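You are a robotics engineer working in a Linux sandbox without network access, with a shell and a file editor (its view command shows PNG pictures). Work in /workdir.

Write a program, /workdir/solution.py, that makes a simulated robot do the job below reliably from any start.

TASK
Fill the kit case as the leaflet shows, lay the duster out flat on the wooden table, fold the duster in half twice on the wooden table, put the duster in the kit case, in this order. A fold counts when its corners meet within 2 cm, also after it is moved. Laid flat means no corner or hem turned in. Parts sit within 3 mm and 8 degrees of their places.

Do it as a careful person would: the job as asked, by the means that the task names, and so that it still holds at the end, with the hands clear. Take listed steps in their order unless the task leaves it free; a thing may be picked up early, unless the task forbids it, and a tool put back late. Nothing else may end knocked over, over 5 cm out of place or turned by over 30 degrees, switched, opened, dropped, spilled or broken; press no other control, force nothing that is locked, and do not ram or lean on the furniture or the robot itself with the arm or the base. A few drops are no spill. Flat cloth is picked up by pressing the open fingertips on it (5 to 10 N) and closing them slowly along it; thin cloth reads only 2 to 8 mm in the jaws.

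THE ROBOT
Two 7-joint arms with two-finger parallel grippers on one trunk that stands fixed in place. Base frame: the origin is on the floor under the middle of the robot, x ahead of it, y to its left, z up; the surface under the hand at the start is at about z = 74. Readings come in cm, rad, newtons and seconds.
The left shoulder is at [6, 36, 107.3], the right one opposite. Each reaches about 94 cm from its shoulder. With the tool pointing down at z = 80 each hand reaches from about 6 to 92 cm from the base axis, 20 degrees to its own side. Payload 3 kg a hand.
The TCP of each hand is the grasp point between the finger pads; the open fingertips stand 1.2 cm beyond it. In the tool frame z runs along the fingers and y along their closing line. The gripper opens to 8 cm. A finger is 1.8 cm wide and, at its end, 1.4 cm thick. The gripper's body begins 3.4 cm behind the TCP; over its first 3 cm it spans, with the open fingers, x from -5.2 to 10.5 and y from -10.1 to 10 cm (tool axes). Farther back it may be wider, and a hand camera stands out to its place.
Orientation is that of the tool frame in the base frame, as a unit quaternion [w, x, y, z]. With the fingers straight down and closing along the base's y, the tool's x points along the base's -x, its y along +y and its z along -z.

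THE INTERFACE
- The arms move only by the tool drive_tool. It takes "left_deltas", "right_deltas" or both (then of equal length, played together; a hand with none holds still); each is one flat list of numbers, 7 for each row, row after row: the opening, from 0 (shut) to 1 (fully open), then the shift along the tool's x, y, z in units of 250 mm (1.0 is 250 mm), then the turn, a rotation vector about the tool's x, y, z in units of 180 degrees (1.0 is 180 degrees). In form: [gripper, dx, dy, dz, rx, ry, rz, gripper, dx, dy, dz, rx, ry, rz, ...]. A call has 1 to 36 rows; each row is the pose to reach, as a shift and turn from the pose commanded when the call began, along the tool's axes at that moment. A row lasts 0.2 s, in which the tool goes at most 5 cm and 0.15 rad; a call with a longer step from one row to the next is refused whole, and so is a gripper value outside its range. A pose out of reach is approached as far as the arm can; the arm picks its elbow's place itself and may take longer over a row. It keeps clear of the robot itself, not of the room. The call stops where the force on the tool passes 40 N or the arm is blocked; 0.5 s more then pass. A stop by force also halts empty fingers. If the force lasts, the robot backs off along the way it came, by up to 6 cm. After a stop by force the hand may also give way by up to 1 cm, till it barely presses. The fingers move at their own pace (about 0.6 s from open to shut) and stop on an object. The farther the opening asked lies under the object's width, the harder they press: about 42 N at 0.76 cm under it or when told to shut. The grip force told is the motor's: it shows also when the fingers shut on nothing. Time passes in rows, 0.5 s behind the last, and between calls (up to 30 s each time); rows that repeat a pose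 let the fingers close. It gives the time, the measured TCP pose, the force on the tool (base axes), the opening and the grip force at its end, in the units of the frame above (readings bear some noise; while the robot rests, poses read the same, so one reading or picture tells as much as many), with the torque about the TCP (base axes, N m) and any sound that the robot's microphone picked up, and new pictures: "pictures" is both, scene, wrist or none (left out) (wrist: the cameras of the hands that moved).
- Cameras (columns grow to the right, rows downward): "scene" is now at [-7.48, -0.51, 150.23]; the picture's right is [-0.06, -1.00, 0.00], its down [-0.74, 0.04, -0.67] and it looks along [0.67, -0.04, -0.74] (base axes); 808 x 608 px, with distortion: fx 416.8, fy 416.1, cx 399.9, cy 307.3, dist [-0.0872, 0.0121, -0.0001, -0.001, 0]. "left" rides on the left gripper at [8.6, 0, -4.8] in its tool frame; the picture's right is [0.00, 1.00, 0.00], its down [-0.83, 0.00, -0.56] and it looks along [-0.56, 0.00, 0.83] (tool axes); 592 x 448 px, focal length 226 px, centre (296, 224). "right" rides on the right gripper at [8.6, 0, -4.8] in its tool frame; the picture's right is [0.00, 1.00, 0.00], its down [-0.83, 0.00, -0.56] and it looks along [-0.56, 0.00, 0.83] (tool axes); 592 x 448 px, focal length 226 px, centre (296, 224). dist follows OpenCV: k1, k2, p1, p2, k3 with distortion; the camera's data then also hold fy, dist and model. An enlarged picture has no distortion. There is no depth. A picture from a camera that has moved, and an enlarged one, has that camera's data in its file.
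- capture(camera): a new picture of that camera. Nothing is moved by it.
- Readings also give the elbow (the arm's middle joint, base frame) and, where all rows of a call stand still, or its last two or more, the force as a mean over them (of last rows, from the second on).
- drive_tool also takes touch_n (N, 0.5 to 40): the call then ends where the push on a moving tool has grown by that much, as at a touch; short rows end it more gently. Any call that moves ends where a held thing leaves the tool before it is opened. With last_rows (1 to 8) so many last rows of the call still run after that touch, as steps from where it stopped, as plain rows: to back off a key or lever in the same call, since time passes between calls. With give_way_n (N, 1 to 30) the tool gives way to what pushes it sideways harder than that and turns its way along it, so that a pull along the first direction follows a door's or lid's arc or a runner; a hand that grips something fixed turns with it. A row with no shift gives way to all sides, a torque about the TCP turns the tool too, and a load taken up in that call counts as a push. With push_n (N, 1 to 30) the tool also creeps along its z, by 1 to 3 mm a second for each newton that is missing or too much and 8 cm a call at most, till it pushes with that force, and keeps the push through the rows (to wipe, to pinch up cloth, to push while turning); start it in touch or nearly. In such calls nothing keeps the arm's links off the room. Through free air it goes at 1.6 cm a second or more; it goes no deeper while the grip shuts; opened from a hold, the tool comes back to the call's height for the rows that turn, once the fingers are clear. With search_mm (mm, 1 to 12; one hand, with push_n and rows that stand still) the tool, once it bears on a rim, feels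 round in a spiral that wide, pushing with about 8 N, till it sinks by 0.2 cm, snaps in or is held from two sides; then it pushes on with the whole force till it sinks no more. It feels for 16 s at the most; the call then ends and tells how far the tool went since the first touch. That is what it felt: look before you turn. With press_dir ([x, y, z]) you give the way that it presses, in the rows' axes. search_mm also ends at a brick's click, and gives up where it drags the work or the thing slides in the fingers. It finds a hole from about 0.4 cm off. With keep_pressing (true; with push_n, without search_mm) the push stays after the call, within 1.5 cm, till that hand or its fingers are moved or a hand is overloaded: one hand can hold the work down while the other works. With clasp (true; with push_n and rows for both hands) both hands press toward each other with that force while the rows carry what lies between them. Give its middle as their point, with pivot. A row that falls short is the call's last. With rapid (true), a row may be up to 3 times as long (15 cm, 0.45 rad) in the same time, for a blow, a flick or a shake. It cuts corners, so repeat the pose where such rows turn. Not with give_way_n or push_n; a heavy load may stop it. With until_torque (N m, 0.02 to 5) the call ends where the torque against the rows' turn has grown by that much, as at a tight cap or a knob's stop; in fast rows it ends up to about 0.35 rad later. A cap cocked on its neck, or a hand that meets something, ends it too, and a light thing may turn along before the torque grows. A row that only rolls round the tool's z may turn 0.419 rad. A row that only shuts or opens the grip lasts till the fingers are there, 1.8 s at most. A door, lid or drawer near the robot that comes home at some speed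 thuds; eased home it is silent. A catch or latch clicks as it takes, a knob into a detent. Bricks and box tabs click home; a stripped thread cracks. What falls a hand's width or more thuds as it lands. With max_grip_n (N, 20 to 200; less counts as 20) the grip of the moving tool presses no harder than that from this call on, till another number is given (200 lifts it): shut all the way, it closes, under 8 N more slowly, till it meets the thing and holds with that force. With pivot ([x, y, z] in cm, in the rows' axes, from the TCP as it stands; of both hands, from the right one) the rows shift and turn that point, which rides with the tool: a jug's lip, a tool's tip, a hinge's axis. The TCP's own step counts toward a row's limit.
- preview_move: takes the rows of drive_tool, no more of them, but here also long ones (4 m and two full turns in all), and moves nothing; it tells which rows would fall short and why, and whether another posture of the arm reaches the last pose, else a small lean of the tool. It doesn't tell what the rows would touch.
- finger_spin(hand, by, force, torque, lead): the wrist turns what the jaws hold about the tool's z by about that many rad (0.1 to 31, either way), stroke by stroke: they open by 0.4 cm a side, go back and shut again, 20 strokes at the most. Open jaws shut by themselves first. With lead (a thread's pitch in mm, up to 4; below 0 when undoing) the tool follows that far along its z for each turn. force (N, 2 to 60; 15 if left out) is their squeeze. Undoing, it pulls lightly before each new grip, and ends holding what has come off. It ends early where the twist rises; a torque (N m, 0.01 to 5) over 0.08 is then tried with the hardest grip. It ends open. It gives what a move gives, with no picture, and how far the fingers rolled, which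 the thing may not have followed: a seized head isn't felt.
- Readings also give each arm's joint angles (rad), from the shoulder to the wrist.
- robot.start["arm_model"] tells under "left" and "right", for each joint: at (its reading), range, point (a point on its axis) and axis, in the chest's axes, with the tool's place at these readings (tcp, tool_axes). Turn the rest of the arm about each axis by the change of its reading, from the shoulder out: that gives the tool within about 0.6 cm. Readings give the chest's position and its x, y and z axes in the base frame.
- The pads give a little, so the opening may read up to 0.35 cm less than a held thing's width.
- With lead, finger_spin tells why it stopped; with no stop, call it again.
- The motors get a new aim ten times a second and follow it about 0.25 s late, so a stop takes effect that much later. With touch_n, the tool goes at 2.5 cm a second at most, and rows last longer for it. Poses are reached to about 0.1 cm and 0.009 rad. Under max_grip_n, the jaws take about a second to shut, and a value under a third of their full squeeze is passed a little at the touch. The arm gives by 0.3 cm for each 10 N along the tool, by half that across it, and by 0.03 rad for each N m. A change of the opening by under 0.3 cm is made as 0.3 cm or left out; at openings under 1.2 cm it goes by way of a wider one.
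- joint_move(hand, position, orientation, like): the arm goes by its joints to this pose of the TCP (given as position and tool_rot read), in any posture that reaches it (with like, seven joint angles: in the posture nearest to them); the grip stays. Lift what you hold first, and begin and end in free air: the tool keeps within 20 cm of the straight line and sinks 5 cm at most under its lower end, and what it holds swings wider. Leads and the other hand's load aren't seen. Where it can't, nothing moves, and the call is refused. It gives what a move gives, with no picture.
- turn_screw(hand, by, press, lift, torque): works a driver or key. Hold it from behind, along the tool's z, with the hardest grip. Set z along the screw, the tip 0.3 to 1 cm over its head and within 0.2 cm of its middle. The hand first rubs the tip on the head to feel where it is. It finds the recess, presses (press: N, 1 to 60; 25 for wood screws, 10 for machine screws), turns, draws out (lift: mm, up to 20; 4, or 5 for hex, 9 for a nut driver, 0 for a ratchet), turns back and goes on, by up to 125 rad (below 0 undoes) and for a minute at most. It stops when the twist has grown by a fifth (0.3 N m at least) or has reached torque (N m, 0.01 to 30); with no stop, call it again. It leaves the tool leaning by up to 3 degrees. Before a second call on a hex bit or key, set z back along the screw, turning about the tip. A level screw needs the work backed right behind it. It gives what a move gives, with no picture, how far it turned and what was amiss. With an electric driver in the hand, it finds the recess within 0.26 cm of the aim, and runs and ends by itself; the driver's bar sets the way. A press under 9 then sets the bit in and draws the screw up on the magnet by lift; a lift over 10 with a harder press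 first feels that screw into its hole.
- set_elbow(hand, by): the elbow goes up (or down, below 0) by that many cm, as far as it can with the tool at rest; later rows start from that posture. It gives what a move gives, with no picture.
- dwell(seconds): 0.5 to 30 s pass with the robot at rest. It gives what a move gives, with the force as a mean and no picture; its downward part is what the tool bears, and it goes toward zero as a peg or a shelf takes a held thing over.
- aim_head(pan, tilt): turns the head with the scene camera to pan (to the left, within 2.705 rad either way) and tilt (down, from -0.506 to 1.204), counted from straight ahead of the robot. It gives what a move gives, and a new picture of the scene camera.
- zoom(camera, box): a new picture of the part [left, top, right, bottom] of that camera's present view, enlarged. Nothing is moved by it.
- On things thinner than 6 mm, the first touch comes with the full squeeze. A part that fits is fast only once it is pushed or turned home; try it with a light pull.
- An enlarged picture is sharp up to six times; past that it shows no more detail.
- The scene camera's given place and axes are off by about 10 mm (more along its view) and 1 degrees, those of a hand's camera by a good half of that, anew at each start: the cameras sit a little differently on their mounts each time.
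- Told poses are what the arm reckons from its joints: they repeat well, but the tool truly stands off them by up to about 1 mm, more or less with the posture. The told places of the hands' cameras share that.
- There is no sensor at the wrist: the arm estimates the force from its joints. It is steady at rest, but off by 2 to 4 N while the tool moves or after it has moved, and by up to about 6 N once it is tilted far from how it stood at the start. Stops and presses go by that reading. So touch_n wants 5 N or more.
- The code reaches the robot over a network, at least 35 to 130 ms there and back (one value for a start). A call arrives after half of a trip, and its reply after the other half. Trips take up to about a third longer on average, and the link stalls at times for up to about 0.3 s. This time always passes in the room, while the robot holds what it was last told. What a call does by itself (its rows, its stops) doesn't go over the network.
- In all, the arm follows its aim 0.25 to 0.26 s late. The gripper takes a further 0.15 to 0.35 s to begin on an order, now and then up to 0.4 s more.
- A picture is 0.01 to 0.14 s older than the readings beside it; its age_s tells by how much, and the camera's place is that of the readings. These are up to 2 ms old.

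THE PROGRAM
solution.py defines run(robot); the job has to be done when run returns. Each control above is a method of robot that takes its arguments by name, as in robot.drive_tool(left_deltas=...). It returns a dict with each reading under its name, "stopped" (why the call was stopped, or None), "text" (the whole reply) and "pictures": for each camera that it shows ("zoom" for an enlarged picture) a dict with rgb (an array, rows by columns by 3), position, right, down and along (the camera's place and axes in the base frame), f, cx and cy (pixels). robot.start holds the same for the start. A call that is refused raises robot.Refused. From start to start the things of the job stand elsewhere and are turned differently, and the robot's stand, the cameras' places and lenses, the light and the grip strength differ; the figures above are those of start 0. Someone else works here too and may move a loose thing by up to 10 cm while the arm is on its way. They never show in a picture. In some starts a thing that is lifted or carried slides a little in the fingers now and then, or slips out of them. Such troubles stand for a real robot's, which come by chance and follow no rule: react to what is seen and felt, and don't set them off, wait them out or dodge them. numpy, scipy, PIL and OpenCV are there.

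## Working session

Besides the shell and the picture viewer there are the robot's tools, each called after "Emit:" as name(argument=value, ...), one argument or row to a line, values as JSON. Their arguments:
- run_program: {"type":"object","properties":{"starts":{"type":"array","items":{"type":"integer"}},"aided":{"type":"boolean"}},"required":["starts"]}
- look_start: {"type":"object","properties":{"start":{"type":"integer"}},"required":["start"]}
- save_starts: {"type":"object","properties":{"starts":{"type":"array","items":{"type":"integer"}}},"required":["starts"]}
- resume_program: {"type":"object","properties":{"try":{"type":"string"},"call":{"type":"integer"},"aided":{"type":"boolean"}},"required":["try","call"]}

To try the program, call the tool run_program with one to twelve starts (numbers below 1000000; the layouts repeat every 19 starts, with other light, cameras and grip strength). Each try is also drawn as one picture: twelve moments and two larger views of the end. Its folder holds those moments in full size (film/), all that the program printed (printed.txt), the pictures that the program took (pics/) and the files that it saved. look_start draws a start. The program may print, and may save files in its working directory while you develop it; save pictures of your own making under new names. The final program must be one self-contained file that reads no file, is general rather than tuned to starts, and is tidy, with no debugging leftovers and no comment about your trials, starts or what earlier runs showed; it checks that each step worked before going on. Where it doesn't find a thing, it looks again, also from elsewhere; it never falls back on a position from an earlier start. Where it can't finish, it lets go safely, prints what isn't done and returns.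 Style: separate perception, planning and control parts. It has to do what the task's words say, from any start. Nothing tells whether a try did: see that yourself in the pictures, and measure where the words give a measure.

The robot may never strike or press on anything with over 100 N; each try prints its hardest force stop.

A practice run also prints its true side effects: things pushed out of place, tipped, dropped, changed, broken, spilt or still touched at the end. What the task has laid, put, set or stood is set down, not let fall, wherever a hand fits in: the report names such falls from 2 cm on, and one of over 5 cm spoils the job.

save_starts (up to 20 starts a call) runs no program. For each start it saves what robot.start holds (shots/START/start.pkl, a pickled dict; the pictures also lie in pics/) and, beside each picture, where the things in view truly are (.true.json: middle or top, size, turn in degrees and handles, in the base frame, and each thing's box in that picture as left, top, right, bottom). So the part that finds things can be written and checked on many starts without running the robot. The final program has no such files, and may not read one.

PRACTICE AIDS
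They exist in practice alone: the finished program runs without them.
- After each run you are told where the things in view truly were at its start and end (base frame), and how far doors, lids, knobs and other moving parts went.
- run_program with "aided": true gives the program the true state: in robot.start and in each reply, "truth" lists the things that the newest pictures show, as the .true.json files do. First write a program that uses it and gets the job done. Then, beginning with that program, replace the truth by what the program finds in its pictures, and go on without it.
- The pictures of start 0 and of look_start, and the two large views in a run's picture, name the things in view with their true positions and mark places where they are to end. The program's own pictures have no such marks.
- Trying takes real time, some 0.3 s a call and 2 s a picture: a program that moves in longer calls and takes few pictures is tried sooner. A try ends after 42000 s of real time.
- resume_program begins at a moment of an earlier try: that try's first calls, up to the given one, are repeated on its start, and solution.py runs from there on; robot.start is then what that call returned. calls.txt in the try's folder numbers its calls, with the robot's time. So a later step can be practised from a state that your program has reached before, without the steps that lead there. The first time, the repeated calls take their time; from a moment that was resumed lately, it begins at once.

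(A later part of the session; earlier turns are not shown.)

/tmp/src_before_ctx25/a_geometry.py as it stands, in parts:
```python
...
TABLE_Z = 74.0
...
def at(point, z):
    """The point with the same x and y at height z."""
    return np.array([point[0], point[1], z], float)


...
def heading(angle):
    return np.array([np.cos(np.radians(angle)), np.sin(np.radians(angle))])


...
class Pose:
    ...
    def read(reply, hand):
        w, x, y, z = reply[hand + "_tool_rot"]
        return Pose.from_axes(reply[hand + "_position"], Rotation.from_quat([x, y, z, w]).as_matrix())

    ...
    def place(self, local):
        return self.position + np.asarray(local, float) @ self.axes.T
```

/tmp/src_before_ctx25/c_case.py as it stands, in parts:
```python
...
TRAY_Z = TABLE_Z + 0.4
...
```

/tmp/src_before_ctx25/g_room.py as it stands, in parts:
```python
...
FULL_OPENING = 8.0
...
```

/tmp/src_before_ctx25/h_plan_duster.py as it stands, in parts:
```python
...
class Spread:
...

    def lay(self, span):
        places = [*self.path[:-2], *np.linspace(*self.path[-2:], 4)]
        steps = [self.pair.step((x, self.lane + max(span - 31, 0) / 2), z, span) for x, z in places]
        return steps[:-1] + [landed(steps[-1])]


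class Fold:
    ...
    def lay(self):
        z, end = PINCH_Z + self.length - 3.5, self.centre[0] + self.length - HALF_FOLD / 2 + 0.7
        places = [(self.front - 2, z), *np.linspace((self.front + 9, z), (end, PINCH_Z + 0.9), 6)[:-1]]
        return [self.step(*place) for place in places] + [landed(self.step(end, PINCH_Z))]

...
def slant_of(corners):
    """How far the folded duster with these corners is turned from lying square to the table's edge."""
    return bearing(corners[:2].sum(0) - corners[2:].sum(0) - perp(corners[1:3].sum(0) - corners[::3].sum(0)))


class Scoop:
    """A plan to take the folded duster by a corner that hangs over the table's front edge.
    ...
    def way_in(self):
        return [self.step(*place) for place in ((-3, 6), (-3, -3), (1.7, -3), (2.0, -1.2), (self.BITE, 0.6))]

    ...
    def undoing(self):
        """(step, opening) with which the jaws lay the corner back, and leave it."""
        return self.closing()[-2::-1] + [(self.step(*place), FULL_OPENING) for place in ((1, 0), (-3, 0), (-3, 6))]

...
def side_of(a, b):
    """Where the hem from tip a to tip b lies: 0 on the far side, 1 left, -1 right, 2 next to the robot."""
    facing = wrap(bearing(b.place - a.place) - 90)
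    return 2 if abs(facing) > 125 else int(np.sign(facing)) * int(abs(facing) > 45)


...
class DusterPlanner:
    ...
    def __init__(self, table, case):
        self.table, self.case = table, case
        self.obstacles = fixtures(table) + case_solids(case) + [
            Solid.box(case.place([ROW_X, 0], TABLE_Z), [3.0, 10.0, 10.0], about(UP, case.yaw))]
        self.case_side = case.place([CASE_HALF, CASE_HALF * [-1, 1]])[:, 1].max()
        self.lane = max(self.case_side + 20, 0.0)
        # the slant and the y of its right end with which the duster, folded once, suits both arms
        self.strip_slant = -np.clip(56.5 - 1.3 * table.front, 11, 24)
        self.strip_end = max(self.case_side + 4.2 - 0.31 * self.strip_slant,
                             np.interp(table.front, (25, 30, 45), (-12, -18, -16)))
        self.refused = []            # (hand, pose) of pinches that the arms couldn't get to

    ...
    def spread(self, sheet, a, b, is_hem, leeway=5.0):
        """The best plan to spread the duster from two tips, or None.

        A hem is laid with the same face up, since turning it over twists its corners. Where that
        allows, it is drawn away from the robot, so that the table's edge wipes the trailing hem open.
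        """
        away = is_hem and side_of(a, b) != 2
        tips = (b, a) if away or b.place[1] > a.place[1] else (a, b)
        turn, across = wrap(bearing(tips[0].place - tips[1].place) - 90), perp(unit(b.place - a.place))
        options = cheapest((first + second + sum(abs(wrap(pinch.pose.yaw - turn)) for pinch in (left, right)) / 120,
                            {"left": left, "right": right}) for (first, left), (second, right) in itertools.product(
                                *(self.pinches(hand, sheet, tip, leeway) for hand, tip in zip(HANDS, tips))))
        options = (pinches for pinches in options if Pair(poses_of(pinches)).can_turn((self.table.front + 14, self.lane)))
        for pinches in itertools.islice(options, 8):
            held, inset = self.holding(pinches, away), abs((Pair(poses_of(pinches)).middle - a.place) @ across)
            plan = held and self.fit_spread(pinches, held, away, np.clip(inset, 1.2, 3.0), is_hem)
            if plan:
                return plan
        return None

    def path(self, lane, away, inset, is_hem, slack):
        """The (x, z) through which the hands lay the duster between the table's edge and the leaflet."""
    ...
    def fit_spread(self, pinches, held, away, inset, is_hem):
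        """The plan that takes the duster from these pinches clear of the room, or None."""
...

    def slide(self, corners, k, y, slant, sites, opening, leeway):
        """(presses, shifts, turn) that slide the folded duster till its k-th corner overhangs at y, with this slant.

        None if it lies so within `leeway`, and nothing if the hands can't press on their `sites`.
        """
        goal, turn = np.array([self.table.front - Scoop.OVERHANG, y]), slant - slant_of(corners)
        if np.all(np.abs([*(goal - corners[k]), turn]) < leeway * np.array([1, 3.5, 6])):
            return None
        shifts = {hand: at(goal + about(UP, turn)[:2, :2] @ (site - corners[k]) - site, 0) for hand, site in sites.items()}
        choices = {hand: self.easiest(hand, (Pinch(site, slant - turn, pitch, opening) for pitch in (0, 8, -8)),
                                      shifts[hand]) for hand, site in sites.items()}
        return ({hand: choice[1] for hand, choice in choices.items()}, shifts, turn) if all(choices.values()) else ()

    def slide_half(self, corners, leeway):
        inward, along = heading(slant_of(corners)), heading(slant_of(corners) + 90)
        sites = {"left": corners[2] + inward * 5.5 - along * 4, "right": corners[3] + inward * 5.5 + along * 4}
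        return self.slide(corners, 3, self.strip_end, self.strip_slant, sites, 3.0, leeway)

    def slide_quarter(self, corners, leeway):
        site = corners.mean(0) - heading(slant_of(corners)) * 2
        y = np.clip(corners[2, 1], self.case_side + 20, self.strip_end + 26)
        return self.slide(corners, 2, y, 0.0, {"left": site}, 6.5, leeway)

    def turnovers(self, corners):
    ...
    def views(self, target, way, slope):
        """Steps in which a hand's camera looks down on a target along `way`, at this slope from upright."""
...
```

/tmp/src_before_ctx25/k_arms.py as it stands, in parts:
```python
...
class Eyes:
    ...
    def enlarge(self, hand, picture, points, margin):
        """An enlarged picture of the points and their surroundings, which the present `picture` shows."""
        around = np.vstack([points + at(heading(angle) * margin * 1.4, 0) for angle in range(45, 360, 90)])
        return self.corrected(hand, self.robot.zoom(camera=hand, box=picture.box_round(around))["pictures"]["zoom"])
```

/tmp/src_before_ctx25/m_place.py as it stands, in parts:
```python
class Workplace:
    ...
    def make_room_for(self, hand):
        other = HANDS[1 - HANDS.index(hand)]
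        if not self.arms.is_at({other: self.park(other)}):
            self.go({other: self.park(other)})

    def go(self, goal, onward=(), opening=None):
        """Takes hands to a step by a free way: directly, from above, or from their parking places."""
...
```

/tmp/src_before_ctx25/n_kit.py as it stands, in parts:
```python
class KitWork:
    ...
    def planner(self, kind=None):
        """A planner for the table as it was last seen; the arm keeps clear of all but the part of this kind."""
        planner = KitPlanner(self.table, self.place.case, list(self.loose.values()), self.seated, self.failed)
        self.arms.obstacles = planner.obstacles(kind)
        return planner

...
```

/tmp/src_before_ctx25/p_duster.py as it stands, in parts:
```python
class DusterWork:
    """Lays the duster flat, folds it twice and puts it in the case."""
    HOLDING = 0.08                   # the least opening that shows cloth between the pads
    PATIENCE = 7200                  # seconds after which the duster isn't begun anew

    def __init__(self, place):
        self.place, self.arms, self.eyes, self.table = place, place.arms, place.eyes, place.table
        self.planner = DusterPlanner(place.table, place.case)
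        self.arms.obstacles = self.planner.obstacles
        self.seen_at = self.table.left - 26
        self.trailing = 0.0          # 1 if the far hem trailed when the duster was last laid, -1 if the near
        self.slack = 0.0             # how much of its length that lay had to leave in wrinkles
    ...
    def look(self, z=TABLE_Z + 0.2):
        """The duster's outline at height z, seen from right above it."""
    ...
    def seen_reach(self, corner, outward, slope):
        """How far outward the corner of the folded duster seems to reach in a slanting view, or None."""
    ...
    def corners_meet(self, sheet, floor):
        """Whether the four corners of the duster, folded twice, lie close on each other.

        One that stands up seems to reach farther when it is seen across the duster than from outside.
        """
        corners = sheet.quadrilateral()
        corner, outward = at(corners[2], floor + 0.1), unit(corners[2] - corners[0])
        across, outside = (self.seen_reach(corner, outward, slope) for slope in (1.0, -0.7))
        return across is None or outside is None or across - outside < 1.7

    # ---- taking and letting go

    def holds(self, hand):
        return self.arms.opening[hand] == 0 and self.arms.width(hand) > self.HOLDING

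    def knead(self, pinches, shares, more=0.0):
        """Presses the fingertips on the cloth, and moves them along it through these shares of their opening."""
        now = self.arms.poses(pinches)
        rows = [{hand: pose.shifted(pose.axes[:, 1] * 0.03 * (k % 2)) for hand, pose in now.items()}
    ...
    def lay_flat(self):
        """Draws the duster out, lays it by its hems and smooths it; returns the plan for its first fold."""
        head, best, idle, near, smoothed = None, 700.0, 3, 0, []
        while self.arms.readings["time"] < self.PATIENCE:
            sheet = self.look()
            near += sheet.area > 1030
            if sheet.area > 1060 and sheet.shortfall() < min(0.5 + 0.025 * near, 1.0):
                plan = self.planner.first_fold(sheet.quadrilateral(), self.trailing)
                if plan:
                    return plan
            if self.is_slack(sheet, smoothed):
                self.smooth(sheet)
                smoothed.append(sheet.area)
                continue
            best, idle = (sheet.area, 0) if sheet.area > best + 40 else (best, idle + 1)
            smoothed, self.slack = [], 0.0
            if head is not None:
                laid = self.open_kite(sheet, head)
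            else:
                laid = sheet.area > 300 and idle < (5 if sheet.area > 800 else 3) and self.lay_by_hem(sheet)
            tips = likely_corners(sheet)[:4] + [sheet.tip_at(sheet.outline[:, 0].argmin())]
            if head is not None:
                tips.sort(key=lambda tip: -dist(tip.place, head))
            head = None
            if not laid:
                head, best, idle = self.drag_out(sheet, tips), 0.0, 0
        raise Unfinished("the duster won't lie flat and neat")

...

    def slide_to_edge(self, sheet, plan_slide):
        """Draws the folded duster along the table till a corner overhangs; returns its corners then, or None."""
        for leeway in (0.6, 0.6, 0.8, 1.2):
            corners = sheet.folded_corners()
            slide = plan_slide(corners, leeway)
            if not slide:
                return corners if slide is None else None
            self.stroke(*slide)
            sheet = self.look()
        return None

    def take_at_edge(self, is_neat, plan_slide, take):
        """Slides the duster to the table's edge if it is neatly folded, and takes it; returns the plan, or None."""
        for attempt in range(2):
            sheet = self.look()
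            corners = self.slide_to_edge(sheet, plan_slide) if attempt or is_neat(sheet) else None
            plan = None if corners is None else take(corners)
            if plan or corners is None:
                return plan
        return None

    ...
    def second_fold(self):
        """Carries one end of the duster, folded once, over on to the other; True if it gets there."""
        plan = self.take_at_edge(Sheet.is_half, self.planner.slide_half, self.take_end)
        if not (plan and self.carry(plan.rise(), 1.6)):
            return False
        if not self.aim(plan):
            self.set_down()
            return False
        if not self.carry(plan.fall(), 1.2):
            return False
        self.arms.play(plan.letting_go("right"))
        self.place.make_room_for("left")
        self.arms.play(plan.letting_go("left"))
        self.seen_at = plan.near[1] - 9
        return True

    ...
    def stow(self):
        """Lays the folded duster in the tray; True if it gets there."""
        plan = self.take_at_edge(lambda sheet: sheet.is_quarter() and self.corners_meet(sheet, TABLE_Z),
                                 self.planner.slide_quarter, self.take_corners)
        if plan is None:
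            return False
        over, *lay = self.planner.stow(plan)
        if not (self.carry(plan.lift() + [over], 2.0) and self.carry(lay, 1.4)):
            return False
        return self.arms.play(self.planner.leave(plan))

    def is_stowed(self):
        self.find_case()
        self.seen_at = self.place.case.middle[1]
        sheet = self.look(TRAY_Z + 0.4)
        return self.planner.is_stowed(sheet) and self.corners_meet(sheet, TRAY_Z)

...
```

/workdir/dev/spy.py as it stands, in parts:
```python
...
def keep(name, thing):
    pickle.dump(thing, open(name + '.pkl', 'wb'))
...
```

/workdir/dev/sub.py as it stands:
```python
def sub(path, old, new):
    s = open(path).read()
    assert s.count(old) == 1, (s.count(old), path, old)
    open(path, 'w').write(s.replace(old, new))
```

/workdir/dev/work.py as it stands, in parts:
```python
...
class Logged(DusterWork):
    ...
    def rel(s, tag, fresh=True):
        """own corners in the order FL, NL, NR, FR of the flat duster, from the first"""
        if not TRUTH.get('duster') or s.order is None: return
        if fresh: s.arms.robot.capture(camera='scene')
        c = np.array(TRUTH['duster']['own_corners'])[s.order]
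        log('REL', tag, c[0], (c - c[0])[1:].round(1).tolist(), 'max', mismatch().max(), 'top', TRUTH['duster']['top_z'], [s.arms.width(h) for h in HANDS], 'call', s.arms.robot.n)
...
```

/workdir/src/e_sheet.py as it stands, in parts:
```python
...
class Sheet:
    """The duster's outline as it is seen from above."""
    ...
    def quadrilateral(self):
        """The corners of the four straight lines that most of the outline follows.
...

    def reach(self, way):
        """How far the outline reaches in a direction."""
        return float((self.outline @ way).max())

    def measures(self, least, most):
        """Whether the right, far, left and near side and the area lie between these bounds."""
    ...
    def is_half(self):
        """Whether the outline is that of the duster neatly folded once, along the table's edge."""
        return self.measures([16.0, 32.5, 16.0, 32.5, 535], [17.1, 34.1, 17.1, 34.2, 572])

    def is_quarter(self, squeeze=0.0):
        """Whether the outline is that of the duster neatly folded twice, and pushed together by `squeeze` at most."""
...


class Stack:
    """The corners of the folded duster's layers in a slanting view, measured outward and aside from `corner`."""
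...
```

```bash
cd /workdir; cat dev/work.py dev/kit.py dev/full.py dev/build.sh src/z_run.py; cat dev/t_stack.py
```

```text
def mismatch():
    c = np.array(TRUTH['duster']['own_corners'])
    return np.array([[dist(a, b) for b in c] for a in c])[np.triu_indices(4, 1)].round(1)
def variant_rng(robot):
    return np.random.default_rng(int(robot.start['pictures']['scene']['rgb'][::37, ::41].astype(int).sum()))
class Logged(DusterWork):
    tag = 'x'; order = None
    def sheet_in(s, picture, z, *a):
        s.pictures = getattr(s, 'pictures', [])[-1:] + [picture]
        return super().sheet_in(picture, z, *a)
    def rel(s, tag, fresh=True):
        """own corners in the order FL, NL, NR, FR of the flat duster, from the first"""
        if not TRUTH.get('duster') or s.order is None: return
        if fresh: s.arms.robot.capture(camera='scene')
        c = np.array(TRUTH['duster']['own_corners'])[s.order]
        log('REL', tag, c[0], (c - c[0])[1:].round(1).tolist(), 'max', mismatch().max(), 'top', TRUTH['duster']['top_z'], [s.arms.width(h) for h in HANDS], 'call', s.arms.robot.n)
    def look(s, z=TABLE_Z + 0.2):
        sheet = super().look(z); t = s.table
        show_sheet(s, sheet, Plan(s.pictures[0], (t.front - 5, t.right), (t.back, t.left), 74.2, .125), s.tag)
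        keep(f'look{COUNT[0]:02d}', dict(picture=raw(s.pictures[1]), truth=TRUTH.get('duster'), table=vars(s.table), tag=s.tag, case=(*s.place.case.middle, s.place.case.yaw), mount=s.eyes.mount))
        if s.tag.startswith(('fold', 'stow')): log('FOLDED', s.tag, sheet.sides().round(1), round(sheet.area), 'slant', round(slant_of(sheet.quadrilateral()), 1), sheet.quadrilateral()[2:].round(1).tolist()); s.rel('look', False)
        else: log('  hems', [(round(float(c), 1), a.place.round(1).tolist(), b.place.round(1).tolist()) for c, a, b in sorted(hems(sheet), key=lambda h: h[0])[:3]])
        return sheet
    def pinch(s, pinches, more=0.0):
        mark(s, *[p.pose for p in pinches.values()]); ok = super().pinch(pinches, more)
        log('PINCH' if ok else 'NOPINCH', s.tag, more, {h: s.arms.width(h) for h in pinches}, 'g', list(s.gathered.values()), [(p.opening, p.push, p.pose.angles.round().astype(int).tolist(), round(wrist_bend(h, p.pose)), s.arms.readings[h + '_joint angles'][5]) for h, p in pinches.items()])
        return ok
    def drag_out(s, *a):
        s.tag = 'drag'; return super().drag_out(*a)
    def smooth(s, sheet):
        s.tag = 'smooth'; log('SMOOTH'); return super().smooth(sheet)
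    def stroke(s, presses, shifts, turn=0.0):
        mark(s, *[p.pose for p in presses.values()]); return super().stroke(presses, shifts, turn)
    def spread(s, plan):
        s.tag = 'toward' if plan.way < 0 else 'away'; log('LAY', s.tag, 'turn', round(Pair(poses_of(plan.pinches)).turn), 'takes', len(plan.takes()), 'slack', plan.slack, 'peel', False, {h: a.round().tolist() for h, a in plan.pair.angles.items()})
        return super().spread(plan)
    def lay_by_hem(s, sheet):
        s.tag = 'fetch'; return super().lay_by_hem(sheet)
    def seen_reach(s, corner, outward, slope):
        r = super().seen_reach(corner, outward, slope); log('REACH', slope, r and round(r - corner[:2] @ outward, 2))
        keep(f'reach{COUNT[0]:02d}_{int(slope > 0)}', dict(picture=raw(s.pictures[-1]), truth=TRUTH.get('duster'), corner=corner, outward=outward, order=s.order)); return r
    def corners_meet(s, sheet, floor):
        ok = super().corners_meet(sheet, floor); log('MEET', ok); s.rel('met', False); return ok
    def lay_flat(s):
        s.tag = 'unfold' if s.tag != 'x' else 'x'; return super().lay_flat()
    def first_fold(s, plan):
        s.tag = 'fold1'; log('PLAN fold1', plan.centre)
        if TRUTH.get('duster'):
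            c = np.array(TRUTH['duster']['own_corners'])[:, :2]; s.order = np.argsort([bearing(p - c.mean(0)) % 360 for p in c]); s.rel('flat', False)
        return super().first_fold(plan)
    def second_fold(s):
        s.tag = 'fold2'; ok = super().second_fold(); log('FOLD2', ok); return ok
    def scoop(s, plan):
        ok = super().scoop(plan); log('SCOOP', s.tag, ok, plan.hand, s.arms.width(plan.hand)); s.rel('scooped'); return ok
    def aim(s, plan):
        s.rel('top'); before = plan.near, plan.far; ok = super().aim(plan); log('AIM', ok, *before, '->', plan.near, plan.far); return ok
    def stow(s):
        s.tag = 'stow'; ok = super().stow(); log('STOW', ok); return ok
    def carry(s, steps, pace):
        ok = super().carry(steps, pace)
        if not ok: log('CARRYFAIL')
        elif s.tag.startswith(('fold', 'stow')): s.rel('carried')
        return ok
NAMES = dict(bottle='contact fluid bottle', tube='swab tube', tin='polish tin', brush='dust brush', cartridge='cleaning cartridge')
SHOTS = []
def told(kind):
    t = TRUTH.get(NAMES[kind.name]); return t and (t['centre'], t['yaw'], t['tilt'])
def off(part):
    t = TRUTH.get(NAMES[part.kind.name]); return t and ((part.middle - t['centre']).round(2).tolist(), t['tilt'], 0 if part.kind.round else round(wrap(bearing(part.axes[:, 0]) - t['yaw'], 180), 1))
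def shot(tag, kind, picture, arms, **more):
    SHOTS.append(dict(tag=tag, kind=kind and kind.name, picture=raw(picture), pose=(arms.pose('right').position, arms.pose('right').axes), width=arms.width('right'), truth=copy.deepcopy(TRUTH), call=arms.robot.n, **more))
class LoggedPlace(Workplace):
    def case_views(s):
        for p in super().case_views(): shot('over', None, p, s.arms); yield p
    def remeasure_case(s, picture, empty):
        ok = super().remeasure_case(picture, empty); t = TRUTH.get('kit case'); log('CASE', ok, s.case.middle, round(s.case.yaw, 1), t and (t['centre'], t['yaw'] + 90)); return ok
    def hop(s, goal, opening=None):
        ok = super().hop(goal, opening)
        if not ok: log('HOPFAIL', goal.position, goal.angles, s.arms.stopped)
        return ok
class LoggedKit(KitWork):
    def find_parts(s, thorough):
        n = len(SHOTS); super().find_parts(thorough); log('PARTS', len(SHOTS) - n, 'views', 't', s.arms.readings['time'], 'call', s.arms.robot.n, {k.name: (p.foot[:2].round(1).tolist(), round(p.tilt), off(p)) for k, p in s.loose.items()})
    def look_closely(s, expected):
        pic = s.eyes.enlarge("right", s.eyes.look("right"), expected.corners(), 1.5); part, match = find_near(pic, expected)
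        shot('close', expected.kind, pic, s.arms, expect=(expected.foot, expected.axes)); log('CLOSE', expected.kind.name, round(match, 2), 'moved', (part.foot - expected.foot).round(2), 'err', off(part)); return part, match
    def aim(s, plan):
        log('PLAN', plan and (plan.part.kind.name, plan.grasp.position.round(1).tolist(), plan.grasp.angles.round().tolist(), plan.part.bring(plan.grasp, plan.goal).angles.round().tolist(), plan.in_socket)); return super().aim(plan)
    def snap(s, tag):
        if not s.grip: return
        h = s.held(); shot(tag, h.kind, s.eyes.look('right'), s.arms, expect=(h.foot, h.axes)); log(tag.upper(), h.kind.name, s.arms.width('right'), off(h))
    def take(s, plan):
        ok = super().take(plan); log('TAKE', ok, plan.part.kind.name, s.arms.width('right'), round(plan.width, 2)); TRUTH and s.snap('lifted'); return ok
    def hover(s, goal):
        ok = super().hover(goal); TRUTH and s.snap('held'); return ok
    def lower(s, goal, floor):
        super().lower(goal, floor); log('DOWN', goal.kind.name, (s.held().foot - goal.foot).round(2), s.arms.force('right'))
    def push(s, force, **o):
        super().push(force, **o); log('PUSH', force, o, s.held().foot.round(2) if s.grip else s.arms.pose('right').position, s.arms.force('right'))
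    def insert(s, goal):
        ok = super().insert(goal); log('INSERT', ok, goal.kind.name, s.place.case.socket(goal.kind.name)[:2], told(goal.kind)); return ok
    def nudge(s, press, shift):
        log('NUDGE', press.position, press.angles, shift); return super().nudge(press, shift)
    def set_aside(s):
        log('ASIDE'); return super().set_aside()
def keep_shots(place):
    keep('shots', dict(shots=SHOTS, table=vars(place.table), case=(*place.case.middle, place.case.yaw), mount=place.eyes.mount))
LIMIT = 2500
class Trial(Logged):
    def look(s, z=TABLE_Z + 0.2):
        if s.arms.readings['time'] > LIMIT and not s.tag.startswith(('fold', 'stow')): raise Unfinished('time')
        return super().look(z)
    def is_stowed(s):
        s.tag = 'stowed'; ok = super().is_stowed(); log('STOWED', ok, s.arms.readings['time']); return ok and not AGAIN
AGAIN = True
real_run = run
KitWork, DusterWork, Workplace = LoggedKit, Trial, LoggedPlace
def run(robot):
    robot = Spy(robot)
    try: real_run(robot); log('END', robot.time)
    except Exception: log(traceback.format_exc()); print('crashed')
    if SHOTS and any(l.startswith(('TAKE False', 'INSERT False', 'ASIDE', 'PLAN None')) for l in open('log.txt')): keep('shots', dict(shots=SHOTS))
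#!/bin/bash
# build.sh tail.py... : the program's parts plus the harness and an experiment
cd /workdir; cat src/*.py dev/spy.py "$@" > solution.py; python3 -m py_compile solution.py && wc -l solution.py


def run(robot):
    place = Workplace(robot)
    jobs = {"filling the kit case": KitWork, "folding the duster and putting it in the case": DusterWork}
    try:
        place.survey()
        for name, work in list(jobs.items()):
            work(place).run()
            del jobs[name]
    except (Unfinished, robot.Refused) as trouble:
        print(f"Not done: {', '.join(jobs)} ({trouble}).")
    place.stand_clear()
exec(open('dev/reachdata.py').read().rsplit("if __name__", 1)[0])
import time, os
for D in sorted(samples(), key=lambda D: (D['tray'], D['max'])):
    f = D['file'].replace('_0.pkl', '_1.pkl')
    if not os.path.exists(f) or (len(sys.argv) > 1 and sys.argv[1] not in f): continue
    A = pic_of(pickle.load(open(f, 'rb'))['picture']); t = time.time()
    o, a = Stack(D['P'], D['corner'], D['outward']), Stack(A, D['corner'], D['outward']); d = o.spread()
    tr = [((P.on_level(P.project(D['c']), D['corner'][2]) - D['corner'])[:, :2] @ D['outward']).max() for P in (D['P'], A)]
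    print(D['name'], 'T' if D['tray'] else ' ', f"{D['max']:.1f} {D['flat']:.1f} outer {o.outermost[0]:.1f} ({tr[0]:.1f}) across {a.outermost[0]:.1f} ({tr[1]:.1f}) d {d:.2f} h {(d + a.outermost[0] - o.outermost[0]) / 1.7:.2f} {time.time() - t:.1f}s")
```

```bash
cd /workdir; cat dev/f1.py | head -40; python3 dev/f1.py 085 2>&1 | tail -45
```

```text
import sys, re, glob, ast, numpy as np
np.set_printoptions(precision=1, suppress=True, linewidth=200)
rows = []
for run in sys.argv[1:]:
  for d in sorted(glob.glob(f'runs/{run}_start*')):
    try: L = open(d + '/log.txt').read().split('\n')
    except Exception: continue
    look = lambda l: np.array(eval(re.search(r'\((\[\[.*?\]\])', l)[1]))
    for i, l in enumerate(L):
        if l.startswith('PLAN fold1'):
            b = [x for x in L[:i] if x.startswith('LOOK')][-1]; A = [k for k in range(i, len(L)) if L[k].startswith('LOOK')]
            if not A: continue
            seg = L[i:A[0]]; P = [x for x in seg if 'push_n' in x]
            if len(P) != 1 or 'CARRYFAIL' in seg: print(d[5:], 'odd', len(P)); continue
            c, e = look(b), look(L[A[0]]); o = np.argsort([np.degrees(np.arctan2(*(p - c.mean(0))[1::-1])) % 360 for p in c]); c, e = c[o], e[o]
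            out = []
            pre = seg[seg.index(P[0]) - 1]
            for h, (f, n) in (('l', (0, 1)), ('r', (3, 2))):
                m = re.search(rf' {h} \[([^\]]*)\] a=\[([^\]]*)\] F=\[([^\]]*)\] w=([\d.]+)', P[0]); p, a, F, w = np.array(m[1].split(), float), np.array(m[2].split(), float), np.array(m[3].split(), float), float(m[4])
                p0 = np.array(re.search(rf' {h} \[([^\]]*)\]', pre)[1].split(), float)
                u = (c[f] - c[n])[:2]; side = np.linalg.norm(u); u /= side; inward = np.array([u[1], -u[0]]) * (1 if h == 'l' else -1); mid = (c[f] + c[n])[:2] / 2
                err = (e[f] - e[n]); out.append(f"{h}: in {(p0[:2]-mid)@inward:4.1f}>{(p[:2]-mid)@inward:4.1f} off {(p[:2]-mid)@u:4.1f} side {side:4.1f} pitch {a[1]:3.0f} Fz {F[2]:2.0f} w {w:.2f} err {err[0]:4.1f} {err[1]:4.1f}{' *' if np.linalg.norm(err[:2])>1.4 else '  '}")
            print(d[5:].replace('start', ''), re.search(r'short (\S+)', b)[1], ' | '.join(out))
085_247 0.5 l: in  1.4> 1.4 off -0.2 side 33.3 pitch   0 Fz  7 w 0.29 err  0.0 -0.1   | r: in  1.8> 1.8 off  0.0 side 32.2 pitch   0 Fz  7 w 0.29 err  0.2  0.1  
085_247 0.5 l: in  1.4> 1.4 off -0.2 side 33.6 pitch   0 Fz  7 w 0.29 err  0.2  0.1   | r: in  1.5> 1.5 off -0.5 side 32.9 pitch   0 Fz  7 w 0.29 err  0.2 -0.4  
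085_247 0.5 l: in  1.5> 1.6 off  0.2 side 33.2 pitch   0 Fz  7 w 0.29 err  0.3  0.1   | r: in  1.8> 1.8 off  0.6 side 32.7 pitch   0 Fz  8 w 0.24 err  0.3 -0.1  
085_249 0.3 l: in  1.5> 1.6 off -0.3 side 33.4 pitch   8 Fz  7 w 0.26 err -0.1  0.4   | r: in  1.8> 1.8 off -0.2 side 33.6 pitch   8 Fz 10 w 0.22 err  0.2  0.1  
085_249 0.4 l: in  1.4> 1.5 off -0.1 side 33.3 pitch   8 Fz  6 w 0.26 err -2.5  0.1 * | r: in  1.8> 1.8 off  0.2 side 32.7 pitch   8 Fz  8 w 0.22 err  0.1 -0.5  
085_251 0.5 l: in  1.4> 1.4 off -0.5 side 33.4 pitch   8 Fz  5 w 0.24 err -1.2  0.2   | r: in  1.6> 1.7 off -0.0 side 33.6 pitch   0 Fz  6 w 0.24 err  0.0  0.2  
085_251 0.7 l: in  1.3> 1.3 off  0.1 side 32.3 pitch   8 Fz  7 w 0.27 err -0.8 -1.9 * | r: in  1.6> 1.7 off  0.1 side 32.1 pitch   0 Fz  8 w 0.24 err  0.2 -1.7 *
085_252 0.2 l: in  1.5> 1.5 off  0.1 side 33.4 pitch   7 Fz  8 w 0.23 err  0.1  0.5   | r: in  1.4> 1.5 off  0.1 side 33.6 pitch   0 Fz  5 w 0.23 err  0.2  0.2  
085_252 0.3 l: in  1.8> 1.8 off  0.1 side 33.1 pitch   8 Fz  7 w 0.27 err  0.9 -0.5   | r: in  1.1> 1.2 off -0.2 side 33.3 pitch   0 Fz  8 w 0.23 err -0.2 -1.2  
085_252 0.3 l: in  1.7> 1.8 off -0.1 side 33.3 pitch   8 Fz  8 w 0.23 err  0.1  0.5   | r: in  1.4> 1.4 off -0.4 side 33.2 pitch   0 Fz  7 w 0.23 err -0.1  0.2  
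085_252 0.4 l: in  1.6> 1.7 off  0.2 side 33.6 pitch   8 Fz  5 w 0.27 err  2.9 -0.1 * | r: in  1.4> 1.5 off -0.4 side 33.2 pitch   8 Fz  7 w 0.23 err -0.3 -0.1  
085_255 0.3 l: in  1.4> 1.3 off -0.3 side 33.3 pitch   8 Fz  7 w 0.28 err -0.5  0.8   | r: in  1.3> 1.4 off -0.1 side 33.5 pitch   0 Fz  7 w 0.28 err  0.1  0.0  
085_255 0.3 l: in  1.4> 1.5 off  0.2 side 33.8 pitch   8 Fz  7 w 0.28 err  0.2 -0.2   | r: in  1.6> 1.7 off -0.3 side 33.1 pitch  -1 Fz  7 w 0.30 err -0.2 -0.6  
085_257 0.3 l: in  1.5> 1.6 off -0.4 side 33.1 pitch   0 Fz  6 w 0.26 err -0.5  0.5   | r: in  1.2> 1.2 off  0.2 side 33.4 pitch   0 Fz  7 w 0.26 err  0.2 -0.8  
085_257 0.5 l: in  1.7> 1.7 off -0.3 side 33.2 pitch   0 Fz  8 w 0.26 err -1.7 -1.0 * | r: in  1.7> 1.8 off -0.3 side 32.6 pitch   0 Fz  6 w 0.26 err -0.1 -1.3  
085_257 0.4 l: in  1.5> 1.6 off -0.2 side 33.2 pitch   0 Fz  6 w 0.26 err -0.1  0.8   | r: in  1.1> 1.2 off -0.1 side 33.2 pitch   0 Fz  9 w 0.26 err -0.2  0.4  
085_257 0.3 l: in  1.6> 1.6 off -0.2 side 33.2 pitch   0 Fz  8 w 0.26 err  0.0  0.5   | r: in  1.4> 1.5 off  0.0 side 33.6 pitch   0 Fz  8 w 0.26 err  0.1  0.2  
085_start259 odd 4
085_259 0.9 l: in  0.8> 0.8 off  0.8 side 31.8 pitch   8 Fz  8 w 0.28 err  1.6 -1.8 * | r: in  1.5> 1.4 off -0.2 side 33.2 pitch   8 Fz  7 w 0.32 err -0.4 -1.1  
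085_260 0.2 l: in  1.5> 1.5 off  0.0 side 33.5 pitch   0 Fz  6 w 0.23 err  0.1 -0.1   | r: in  1.7> 1.8 off  0.0 side 33.6 pitch   0 Fz  7 w 0.23 err  0.2 -0.1  
085_260 0.3 l: in  1.7> 1.7 off -0.1 side 33.7 pitch   8 Fz  8 w 0.23 err  0.2 -1.1   | r: in  1.8> 2.0 off  0.1 side 33.4 pitch   7 Fz  5 w 0.22 err  3.8 -0.7 *
085_260 0.4 l: in  1.3> 1.4 off  0.2 side 32.4 pitch   0 Fz  5 w 0.23 err  0.0 -0.1   | r: in  1.8> 1.8 off  0.1 side 33.3 pitch   8 Fz  8 w 0.25 err -0.1 -0.4  
085_261 0.4 l: in  1.2> 1.2 off  0.1 side 33.4 pitch   0 Fz  6 w 0.30 err  0.1 -0.2   | r: in  1.3> 1.4 off -0.3 side 32.8 pitch   0 Fz  7 w 0.27 err -0.5 -1.5 *
085_261 0.5 l: in  1.3> 1.4 off -0.3 side 33.2 pitch   0 Fz  6 w 0.30 err -0.1  1.0   | r: in  1.7> 1.8 off  0.2 side 32.9 pitch   0 Fz  7 w 0.30 err -0.3  0.2  
085_261 0.5 l: in  1.5> 1.5 off -0.1 side 33.6 pitch   0 Fz  6 w 0.30 err  0.0 -0.3   | r: in  1.4> 1.4 off -0.3 side 32.9 pitch   0 Fz  7 w 0.27 err -0.2 -0.4  
085_262 0.2 l: in  1.7> 1.7 off  0.0 side 33.6 pitch  14 Fz  9 w 0.25 err  0.0  0.0   | r: in  1.8> 1.8 off  0.1 side 33.4 pitch   8 Fz  5 w 0.25 err  0.2  0.0  
085_262 0.3 l: in  1.5> 1.6 off  0.1 side 33.4 pitch  14 Fz  2 w 4.56 err  0.1  0.2   | r: in  1.7> 1.7 off  0.2 side 33.5 pitch   8 Fz  2 w 4.62 err  0.3  0.2  
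085_262 0.3 l: in  1.5> 1.4 off -0.2 side 33.0 pitch  14 Fz  1 w 0.25 err -0.2  1.0   | r: in  1.6> 1.7 off  0.0 side 33.5 pitch   8 Fz  5 w 0.25 err  0.2  0.4  
085_264 0.4 l: in  1.4> 1.5 off -0.2 side 33.6 pitch   8 Fz  7 w 0.24 err  0.0  0.0   | r: in  1.9> 1.9 off -0.0 side 33.6 pitch   8 Fz  6 w 0.24 err  0.1 -0.2  
085_264 0.5 l: in  1.7> 1.7 off -0.3 side 33.2 pitch   8 Fz  6 w 0.26 err -2.9 -0.7 * | r: in  1.6> 1.6 off -0.2 side 33.7 pitch   8 Fz  5 w 0.24 err -0.2 -1.9 *
085_264 0.5 l: in  1.5> 1.6 off -0.2 side 33.1 pitch   8 Fz  7 w 0.26 err -0.2  1.0   | r: in  1.5> 1.5 off -0.1 side 33.3 pitch   8 Fz  8 w 0.24 err -0.2  0.2  
085_264 0.5 l: in  1.3> 1.4 off  0.1 side 32.4 pitch   8 Fz  6 w 0.26 err -0.1  0.5   | r: in  1.8> 1.8 off  0.3 side 32.6 pitch  14 Fz  6 w 0.24 err  0.0  0.6  
085_264 0.4 l: in  1.5> 1.6 off  0.0 side 33.4 pitch   8 Fz 13 w 0.26 err  0.2  0.4   | r: in  1.7> 1.7 off -0.1 side 33.2 pitch   8 Fz  8 w 0.24 err  0.1  0.3  
```

```bash
cd /workdir; python3 dev/t_stack.py 2>&1 | tail -52
```

```text
237/09   0.9 0.9 outer -0.2 (-0.1) across 0.2 (0.4) d 1.11 h 0.86 0.1s
264/09   0.9 0.7 outer -0.3 (-0.2) across 0.2 (0.3) d 0.95 h 0.88 0.1s
244/12   1.0 0.9 outer -0.2 (-0.1) across 0.1 (0.2) d 1.07 h 0.81 0.1s
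247/11   1.0 0.9 outer -0.4 (-0.4) across 0.2 (0.3) d 1.16 h 1.07 0.1s
255/14   1.1 1.1 outer -0.6 (-0.4) across 0.7 (0.8) d 0.89 h 1.27 0.1s
260/10   1.1 0.9 outer -0.3 (-0.4) across 0.3 (0.5) d 1.06 h 1.01 0.1s
247/29   1.1 0.2 outer -0.4 (-0.3) across 0.9 (0.9) d 0.66 h 1.20 0.1s
257/66   1.2 1.1 outer -0.3 (-0.2) across 0.3 (0.5) d 1.23 h 1.08 0.1s
257/19   1.2 0.7 outer -0.6 (-0.4) across 0.8 (1.0) d 0.44 h 1.07 0.1s
240/11   1.2 1.1 outer -0.6 (-0.3) across 0.2 (0.4) d 0.13 h 0.54 0.1s
235/15   1.3 1.3 outer -0.4 (-0.3) across 0.2 (0.3) d 1.32 h 1.13 0.1s
257/50   1.3 1.1 outer -0.7 (-0.5) across 0.2 (0.3) d 1.24 h 1.29 0.1s
262/10   1.3 1.3 outer -0.2 (-0.1) across 0.2 (0.2) d 1.15 h 0.92 0.1s
245/12   1.3 1.2 outer -0.1 (0.2) across 0.1 (0.5) d 1.53 h 1.04 0.1s
249/13   1.4 1.4 outer -0.5 (-0.4) across 0.0 (-0.1) d 1.50 h 1.20 0.1s
261/34   1.4 1.4 outer -0.3 (-0.3) across 0.6 (0.7) d 1.25 h 1.30 0.1s
252/17   1.5 1.4 outer -0.3 (-0.1) across 0.5 (0.6) d 1.16 h 1.11 0.1s
262/27   1.5 1.4 outer -0.3 (-0.3) across 0.3 (0.4) d 1.24 h 1.12 0.1s
261/52   1.5 0.8 outer -0.4 (-0.2) across 1.0 (1.2) d 1.30 h 1.58 0.1s
237/28   1.6 1.2 outer -0.6 (-0.5) across 0.7 (1.0) d 0.32 h 0.97 0.1s
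255/37   1.6 1.4 outer -0.6 (-0.5) across 0.6 (0.9) d 0.99 h 1.32 0.1s
228/29   1.6 0.8 outer -0.7 (-0.5) across 1.4 (1.4) d 0.78 h 1.66 0.1s
247/40   1.7 1.0 outer -0.4 (-0.3) across 0.8 (0.7) d 1.78 h 1.72 0.1s
264/42   1.9 1.8 outer -0.6 (-0.5) across 0.6 (0.7) d 2.18 h 1.99 0.1s
251/18   2.0 1.8 outer -0.7 (-0.6) across 0.8 (0.8) d 1.51 h 1.77 0.1s
249/25   2.5 2.5 outer -0.4 (-0.3) across 1.2 (1.1) d 1.93 h 2.05 0.1s
237/11 T 1.1 1.0 outer -0.1 (-0.0) across 0.5 (0.5) d 1.41 h 1.22 0.1s
235/17 T 1.2 1.2 outer -0.1 (0.0) across 0.6 (0.6) d 1.42 h 1.22 0.1s
247/13 T 1.2 1.0 outer -0.1 (-0.1) across -0.0 (-0.1) d 1.58 h 0.96 0.1s
255/16 T 1.3 1.0 outer -0.8 (-0.7) across 1.8 (1.8) d 1.27 h 2.26 0.1s
264/11 T 1.4 0.9 outer -0.3 (-0.1) across 0.7 (0.8) d 1.31 h 1.37 0.1s
262/12 T 1.4 1.3 outer -0.3 (-0.3) across 0.3 (0.4) d 1.57 h 1.31 0.1s
247/31 T 1.4 0.7 outer 0.1 (0.1) across 0.9 (0.9) d 1.56 h 1.41 0.1s
257/21 T 1.4 0.4 outer -0.2 (0.0) across 1.1 (1.1) d 1.20 h 1.45 0.1s
244/14 T 1.5 1.1 outer -0.1 (0.0) across 0.1 (0.1) d 1.74 h 1.13 0.1s
245/14 T 1.5 1.2 outer 0.0 (0.2) across 0.5 (0.5) d 1.89 h 1.36 0.1s
260/12 T 1.5 1.1 outer -0.3 (-0.2) across 0.9 (1.0) d 1.80 h 1.80 0.1s
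252/19 T 1.6 1.4 outer -0.7 (-0.7) across 1.2 (1.1) d 1.86 h 2.22 0.1s
257/68 T 1.6 1.6 outer -0.4 (-0.3) across 1.1 (1.1) d 1.78 h 1.93 0.1s
251/20 T 1.7 0.9 outer 0.0 (0.0) across 1.7 (1.7) d 2.00 h 2.17 0.1s
261/54 T 1.7 0.9 outer -0.1 (0.0) across 0.9 (1.0) d 1.56 h 1.52 0.1s
261/36 T 1.7 1.4 outer -0.7 (-0.7) across 1.2 (1.2) d 2.02 h 2.36 0.1s
255/39 T 1.7 1.0 outer -0.5 (-0.3) across 1.0 (1.1) d 1.79 h 1.94 0.1s
264/44 T 1.9 1.9 outer -0.8 (-0.9) across 1.0 (1.2) d 2.47 h 2.51 0.1s
257/52 T 2.0 1.7 outer -0.3 (-0.1) across 1.1 (1.1) d 2.21 h 2.08 0.1s
247/42 T 2.1 1.4 outer -0.3 (-0.3) across 0.9 (0.8) d 2.40 h 2.12 0.1s
249/27 T 2.3 2.2 outer -0.4 (-0.3) across 1.1 (0.9) d 2.52 h 2.37 0.1s
240/13 T 2.5 1.1 outer -1.5 (-1.7) across 2.0 (1.9) d 1.19 h 2.78 0.1s
237/30 T 2.8 2.0 outer -1.3 (-1.5) across 1.7 (1.8) d 1.48 h 2.67 0.1s
```

```bash
cd /workdir; cat > /tmp/e1.py <<'EOF'
exec(open('dev/sub.py').read())
P, H, E = 'src/p_duster.py', 'src/h_plan_duster.py', 'src/e_sheet.py'
s = open(P).read()
a, b = s.index('    def seen_reach('), s.index('    # ---- taking and letting go')
s = s[:a] + '''    def see_stack(self, corner, outward, slope):
        """The layers at a corner of the folded duster in a slanting view, or None."""
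        for step in self.planner.views(corner, outward * np.sign(slope), abs(slope))[:3]:
            (hand,) = step
            self.place.make_room_for(hand)
            if self.place.go(step, opening=FULL_OPENING):
                picture = self.eyes.enlarge(hand, self.eyes.look(hand), corner[None] - at(outward * 4, 0), 8.0)
                stack = Stack(picture, corner, outward)
                if stack.found:
                    return stack
        return None

    def gap(self, sheet, k, floor=TABLE_Z):
        """How far the duster's own corners are seen to lie apart at the k-th corner of its outline.

        One that stands up seems to reach farther when it is seen across the duster than from outside.
        """
        corners = sheet.quadrilateral()
        corner, outward = at(corners[k], floor + 0.1), heading(slant_of(corners) + 90 * k - 45)
        outside, across = (self.see_stack(corner, outward, slope) for slope in (-0.7, 1.0))
        spread = outside.spread() if outside else 0.0
        height = (spread + across.outermost[0] - outside.outermost[0]) / 1.7 if outside and across else 0.0
        return max(spread, height - 0.2)

    def is_folded_once(self, sheet):
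        return sheet.is_half() and all(self.gap(sheet, k) < 1.9 for k in (2, 3))

    def is_folded_twice(self, sheet):
        return sheet.is_quarter() and self.gap(sheet, 2) < 1.9

''' + s[b:]
open(P, 'w').write(s)
sub(P, "self.take_at_edge(Sheet.is_half, self.planner", "self.take_at_edge(self.is_folded_once, self.planner")
sub(P, """        plan = self.take_at_edge(lambda sheet: sheet.is_quarter() and self.corners_meet(sheet, TABLE_Z),
                                 self.planner.slide_quarter, self.take_corners)
""", """        plan = self.take_at_edge(self.is_folded_twice, self.planner.slide_quarter, self.take_corners)
""")
sub(P, "self.corners_meet(sheet, TRAY_Z)", "self.gap(sheet, 2, TRAY_Z) < 2.1")
sub(P, "min(0.5 + 0.025 * near, 1.0)", "min(0.5 + 0.025 * near, 0.65)")
sub(P, "PATIENCE = 7200 ", "PATIENCE = 9000 ")
sub(P, """    def slide_to_edge(self, sheet, plan_slide):
""", """    def slide_to_edge(self, sheet, plan_slide, offset):
""")
sub(P, "slide = plan_slide(corners, leeway)", "slide = plan_slide(corners, offset, leeway)")
sub(P, """        for attempt in range(2):
            sheet = self.look()
            corners = self.slide_to_edge(sheet, plan_slide) if attempt or is_neat(sheet) else None
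""", """        for attempt, offset in enumerate(np.array([(0, 0), (-0.5, 2.5)])):
            sheet = self.look()
            corners = self.slide_to_edge(sheet, plan_slide, offset) if attempt or is_neat(sheet) else None
""")
sub(E, '''    def reach(self, way):
        """How far the outline reaches in a direction."""
        return float((self.outline @ way).max())

''', '')
sub(H, "((-3, 6), (-3, -3), (1.7, -3)", "((-3, 4), (-3, -3), (1.7, -3)")
sub(H, "((1, 0), (-3, 0), (-3, 6))", "((1, 0), (-3, 0), (-3, 4))")
sub(H, "(-12, -18, -16)))", "(-10.5, -16, -16)))")
sub(H, '''    def slide(self, corners, k, y, slant, sites, opening, leeway):
        """(presses, shifts, turn) that slide the folded duster till its k-th corner overhangs at y, with this slant.
''', '''    def slide(self, corners, k, goal, slant, sites, opening, leeway):
        """(presses, shifts, turn) that slide the folded duster till its k-th corner is at `goal`, with this slant.
''')
sub(H, "goal, turn = np.array([self.table.front - Scoop.OVERHANG, y]), slant - slant_of(corners)", "turn = slant - slant_of(corners)")
sub(H, "def slide_half(self, corners, leeway):", "def slide_half(self, corners, offset, leeway):")
sub(H, """        return self.slide(corners, 3, self.strip_end, self.strip_slant, sites, 3.0, leeway)
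""", """        goal = [self.table.front - Scoop.OVERHANG + 0.055 * (self.strip_slant + 11), self.strip_end]
        return self.slide(corners, 3, goal + offset, self.strip_slant, sites, 3.0, leeway)
""")
sub(H, "def slide_quarter(self, corners, leeway):", "def slide_quarter(self, corners, offset, leeway):")
sub(H, """        y = np.clip(corners[2, 1], self.case_side + 20, self.strip_end + 26)
        return self.slide(corners, 2, y, 0.0, {"left": site}, 6.5, leeway)
""", """        y = np.clip(corners[2, 1] - offset[1], self.case_side + 20, self.strip_end + 26)
        return self.slide(corners, 2, [self.table.front - Scoop.OVERHANG, y] + offset, 0.0, {"left": site}, 6.5, leeway)
""")
sub(H, """    def lay(self, span):
        places = [*self.path[:-2], *np.linspace(*self.path[-2:], 4)]
""", """    def lay(self, span):
        \"\"\"What is held wider than a hem has cloth on both sides of the hands, and is kept off the table's edge.\"\"\"
        end = np.add(self.path[-1], (6.0 if self.way < 0 and span > 31.6 else 0.0, 0.0))
        places = [*self.path[:-2], *np.linspace(self.path[-2], end, 4)]
""")
sub(H, """            plan = held and self.fit_spread(pinches, held, away, np.clip(inset, 1.2, 3.0), is_hem)
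""", """            plan = held and self.fit_spread(pinches, held, away, np.clip(inset, 1.2, 3.0), is_sure)
""")
sub(H, """        away = is_hem and side_of(a, b) != 2
""", """        away = is_hem and side_of(a, b) != 2
        is_sure = away or (is_hem and sheet.area > 480)
""")
W = 'dev/work.py'
s = open(W).read()
a, b = s.index('    def seen_reach('), s.index('    def lay_flat(')
s = s[:a] + '''    def see_stack(s, corner, outward, slope):
        real, got = s.eyes.enlarge, []
        s.eyes.enlarge = lambda *a: got.append(real(*a)) or got[-1]
        try: r = super().see_stack(corner, outward, slope)
        finally: del s.eyes.enlarge
        log('STACK', slope, r and (r.outermost.round(2), round(r.spread(), 2)))
        if got: keep(f'{"half" if s.tag == "fold2" else "reach"}{COUNT[0]:02d}{"b" if outward[1] < 0 else ""}_{int(slope > 0)}', dict(picture=raw(got[-1]), truth=TRUTH.get('duster'), corner=corner, outward=outward, order=s.order))
        return r
    def gap(s, sheet, k, floor=TABLE_Z):
        g = super().gap(sheet, k, floor); log('GAP', s.tag, k, round(g, 2)); s.rel('met', False); return g
''' + s[b:]
open(W, 'w').write(s)
EOF
python3 /tmp/e1.py; grep -n "is_hem" src/h_plan_duster.py; cat dev/seq.py | head -30; python3 dev/seq.py 085 | cut -c1-900 | grep -E "^(085_)?(start)?(256|259)" 
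```

```text
353:    def spread(self, sheet, a, b, is_hem, leeway=5.0):
359:        away = is_hem and side_of(a, b) != 2
360:        is_sure = away or (is_hem and sheet.area > 480)
374:    def path(self, lane, away, inset, is_hem, slack):
377:        margin = np.clip(back - front - DUSTER_SIDE - 0.5, 1.7, 3.5) if is_hem else 9.0
385:    def fit_spread(self, pinches, held, away, inset, is_hem):
390:            path = self.path(lane, away, inset, is_hem, slack)
import glob,re,sys
for d in sorted(glob.glob(f'runs/{sys.argv[1]}_*'),key=lambda d:int(d.split('start')[1].split('_')[0])):
    out=[]; folded=False
    for l in open(d+'/log.txt'):
        m=re.match(r'LOOK (\d+) (\S+) t (\S+) .* area (\d+) short (\S+)',l); w=l.split()
        if m: out.append({'toward':'t','away':'a','smooth':'s','fetch':'f','drag':'D','fold1':'F','fold2':'F','stow':'G','stowed':'T'}.get(m[2],'')+m[4]+(f'/{m[5]}' if int(m[4])>1055 else '')+(f'@{float(m[3]):.0f}' if m[2] in ('x','unfold') else ''))
        elif l.startswith('LAY') and '-v' in sys.argv: out.append('['+w[3]+('*' if w[5]=='2' else '')+(f'~{w[7]}' if w[7]!='0' else '')+']')
        elif l.startswith('INSERT'): out.append('i' if w[1]=='True' else 'INSFAIL')
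        elif l.startswith('TAKE False'): out.append('TAKEFAIL')
        elif l.startswith('ASIDE'): out.append('ASIDE')
        elif l.startswith('CARRYFAIL'): out.append('CF')
        elif l.startswith('NOPINCH'): out.append('NP')
        elif l.startswith('REL look'):
            v=float(re.search(r'max (\S+)',l)[1])
            if v>20: r=eval(re.search(r'(\[\[.*\]\])',l)[1]); v=max(sum(a*a for a in r[0])**.5, sum((a-b)**2 for a,b in zip(r[1],r[2]))**.5)
            out[-1]+='{%.1f}'%v
        elif l.startswith('SCOOP'): out.append('sc'+w[4] if w[2]=='True' else 'NOSCOOP')
        elif l.startswith('AIM False'): out.append('NOAIM')
        elif l.startswith('STOWED'): out.append(w[1].upper()+'@%.0f'%float(w[2]))
        elif l.startswith('Traceback'): out.append('CRASH')
        elif 'REFUSED' in l: out.append('REF')
    print(d.split('start')[1]+':',' '.join(out).replace('] ',']').replace('i i','ii').replace('i i','ii'))
256: iiiii 224@298 D512 t329 a317 t485 D294 t599 a476 a641 a546 a770 f742 a403 a372 t507 D389 t442 a831 f802 f801 t886 f855 a920 f814 a379 a869 t906 f878 a950 f861 f861 t937 s1010 s1022 a972 s1026 s1036 a961 s1029 s1045 f999 a921 f857 a561 D287 t272 D326 t735 a1012 s1069/1.5 s1067/1.5 a1008 s1096/1.2 s1101/1.2 f989 a471 t995 s1081/1.5 s1086/1.5 f1041 a1060/1.0
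259: iiiii 231@255 D409 t620 a1017 s1081/2.5 a1072/0.8 s1102/0.4 F567{4.0} 567@582 D414 t326 f341 a454 t730 a785 t960 s1097/1.1 s1097/1.1 a1066/1.4 s1100/1.4 s1107/1.4 f1082/1.3 a1046 s1110/1.4 s1109/1.4 a1037 s1070/1.2 s1097/1.1 f1087/1.2 a990 s1088/1.2 s1099/1.1 a1028 s1055 s1102/1.2 D441 t359 a903 f862 a950 s1028 s1074/1.3 a1075/1.4 s1108/1.3 s1110/1.4 f1072/1.3 a983 s1045 s1096/1.4 a1053 s1097/1.4 s1102/1.4 a1005 s1053 s1094/1.3 a671 D460 t566 a1039 s1086/1.0 s1102/0.9 F557{2.4} F558{2.4} NOSCOOP NOSCOOP NOSCOOP F558{2.4} sc0.24 G276{3.0}
```

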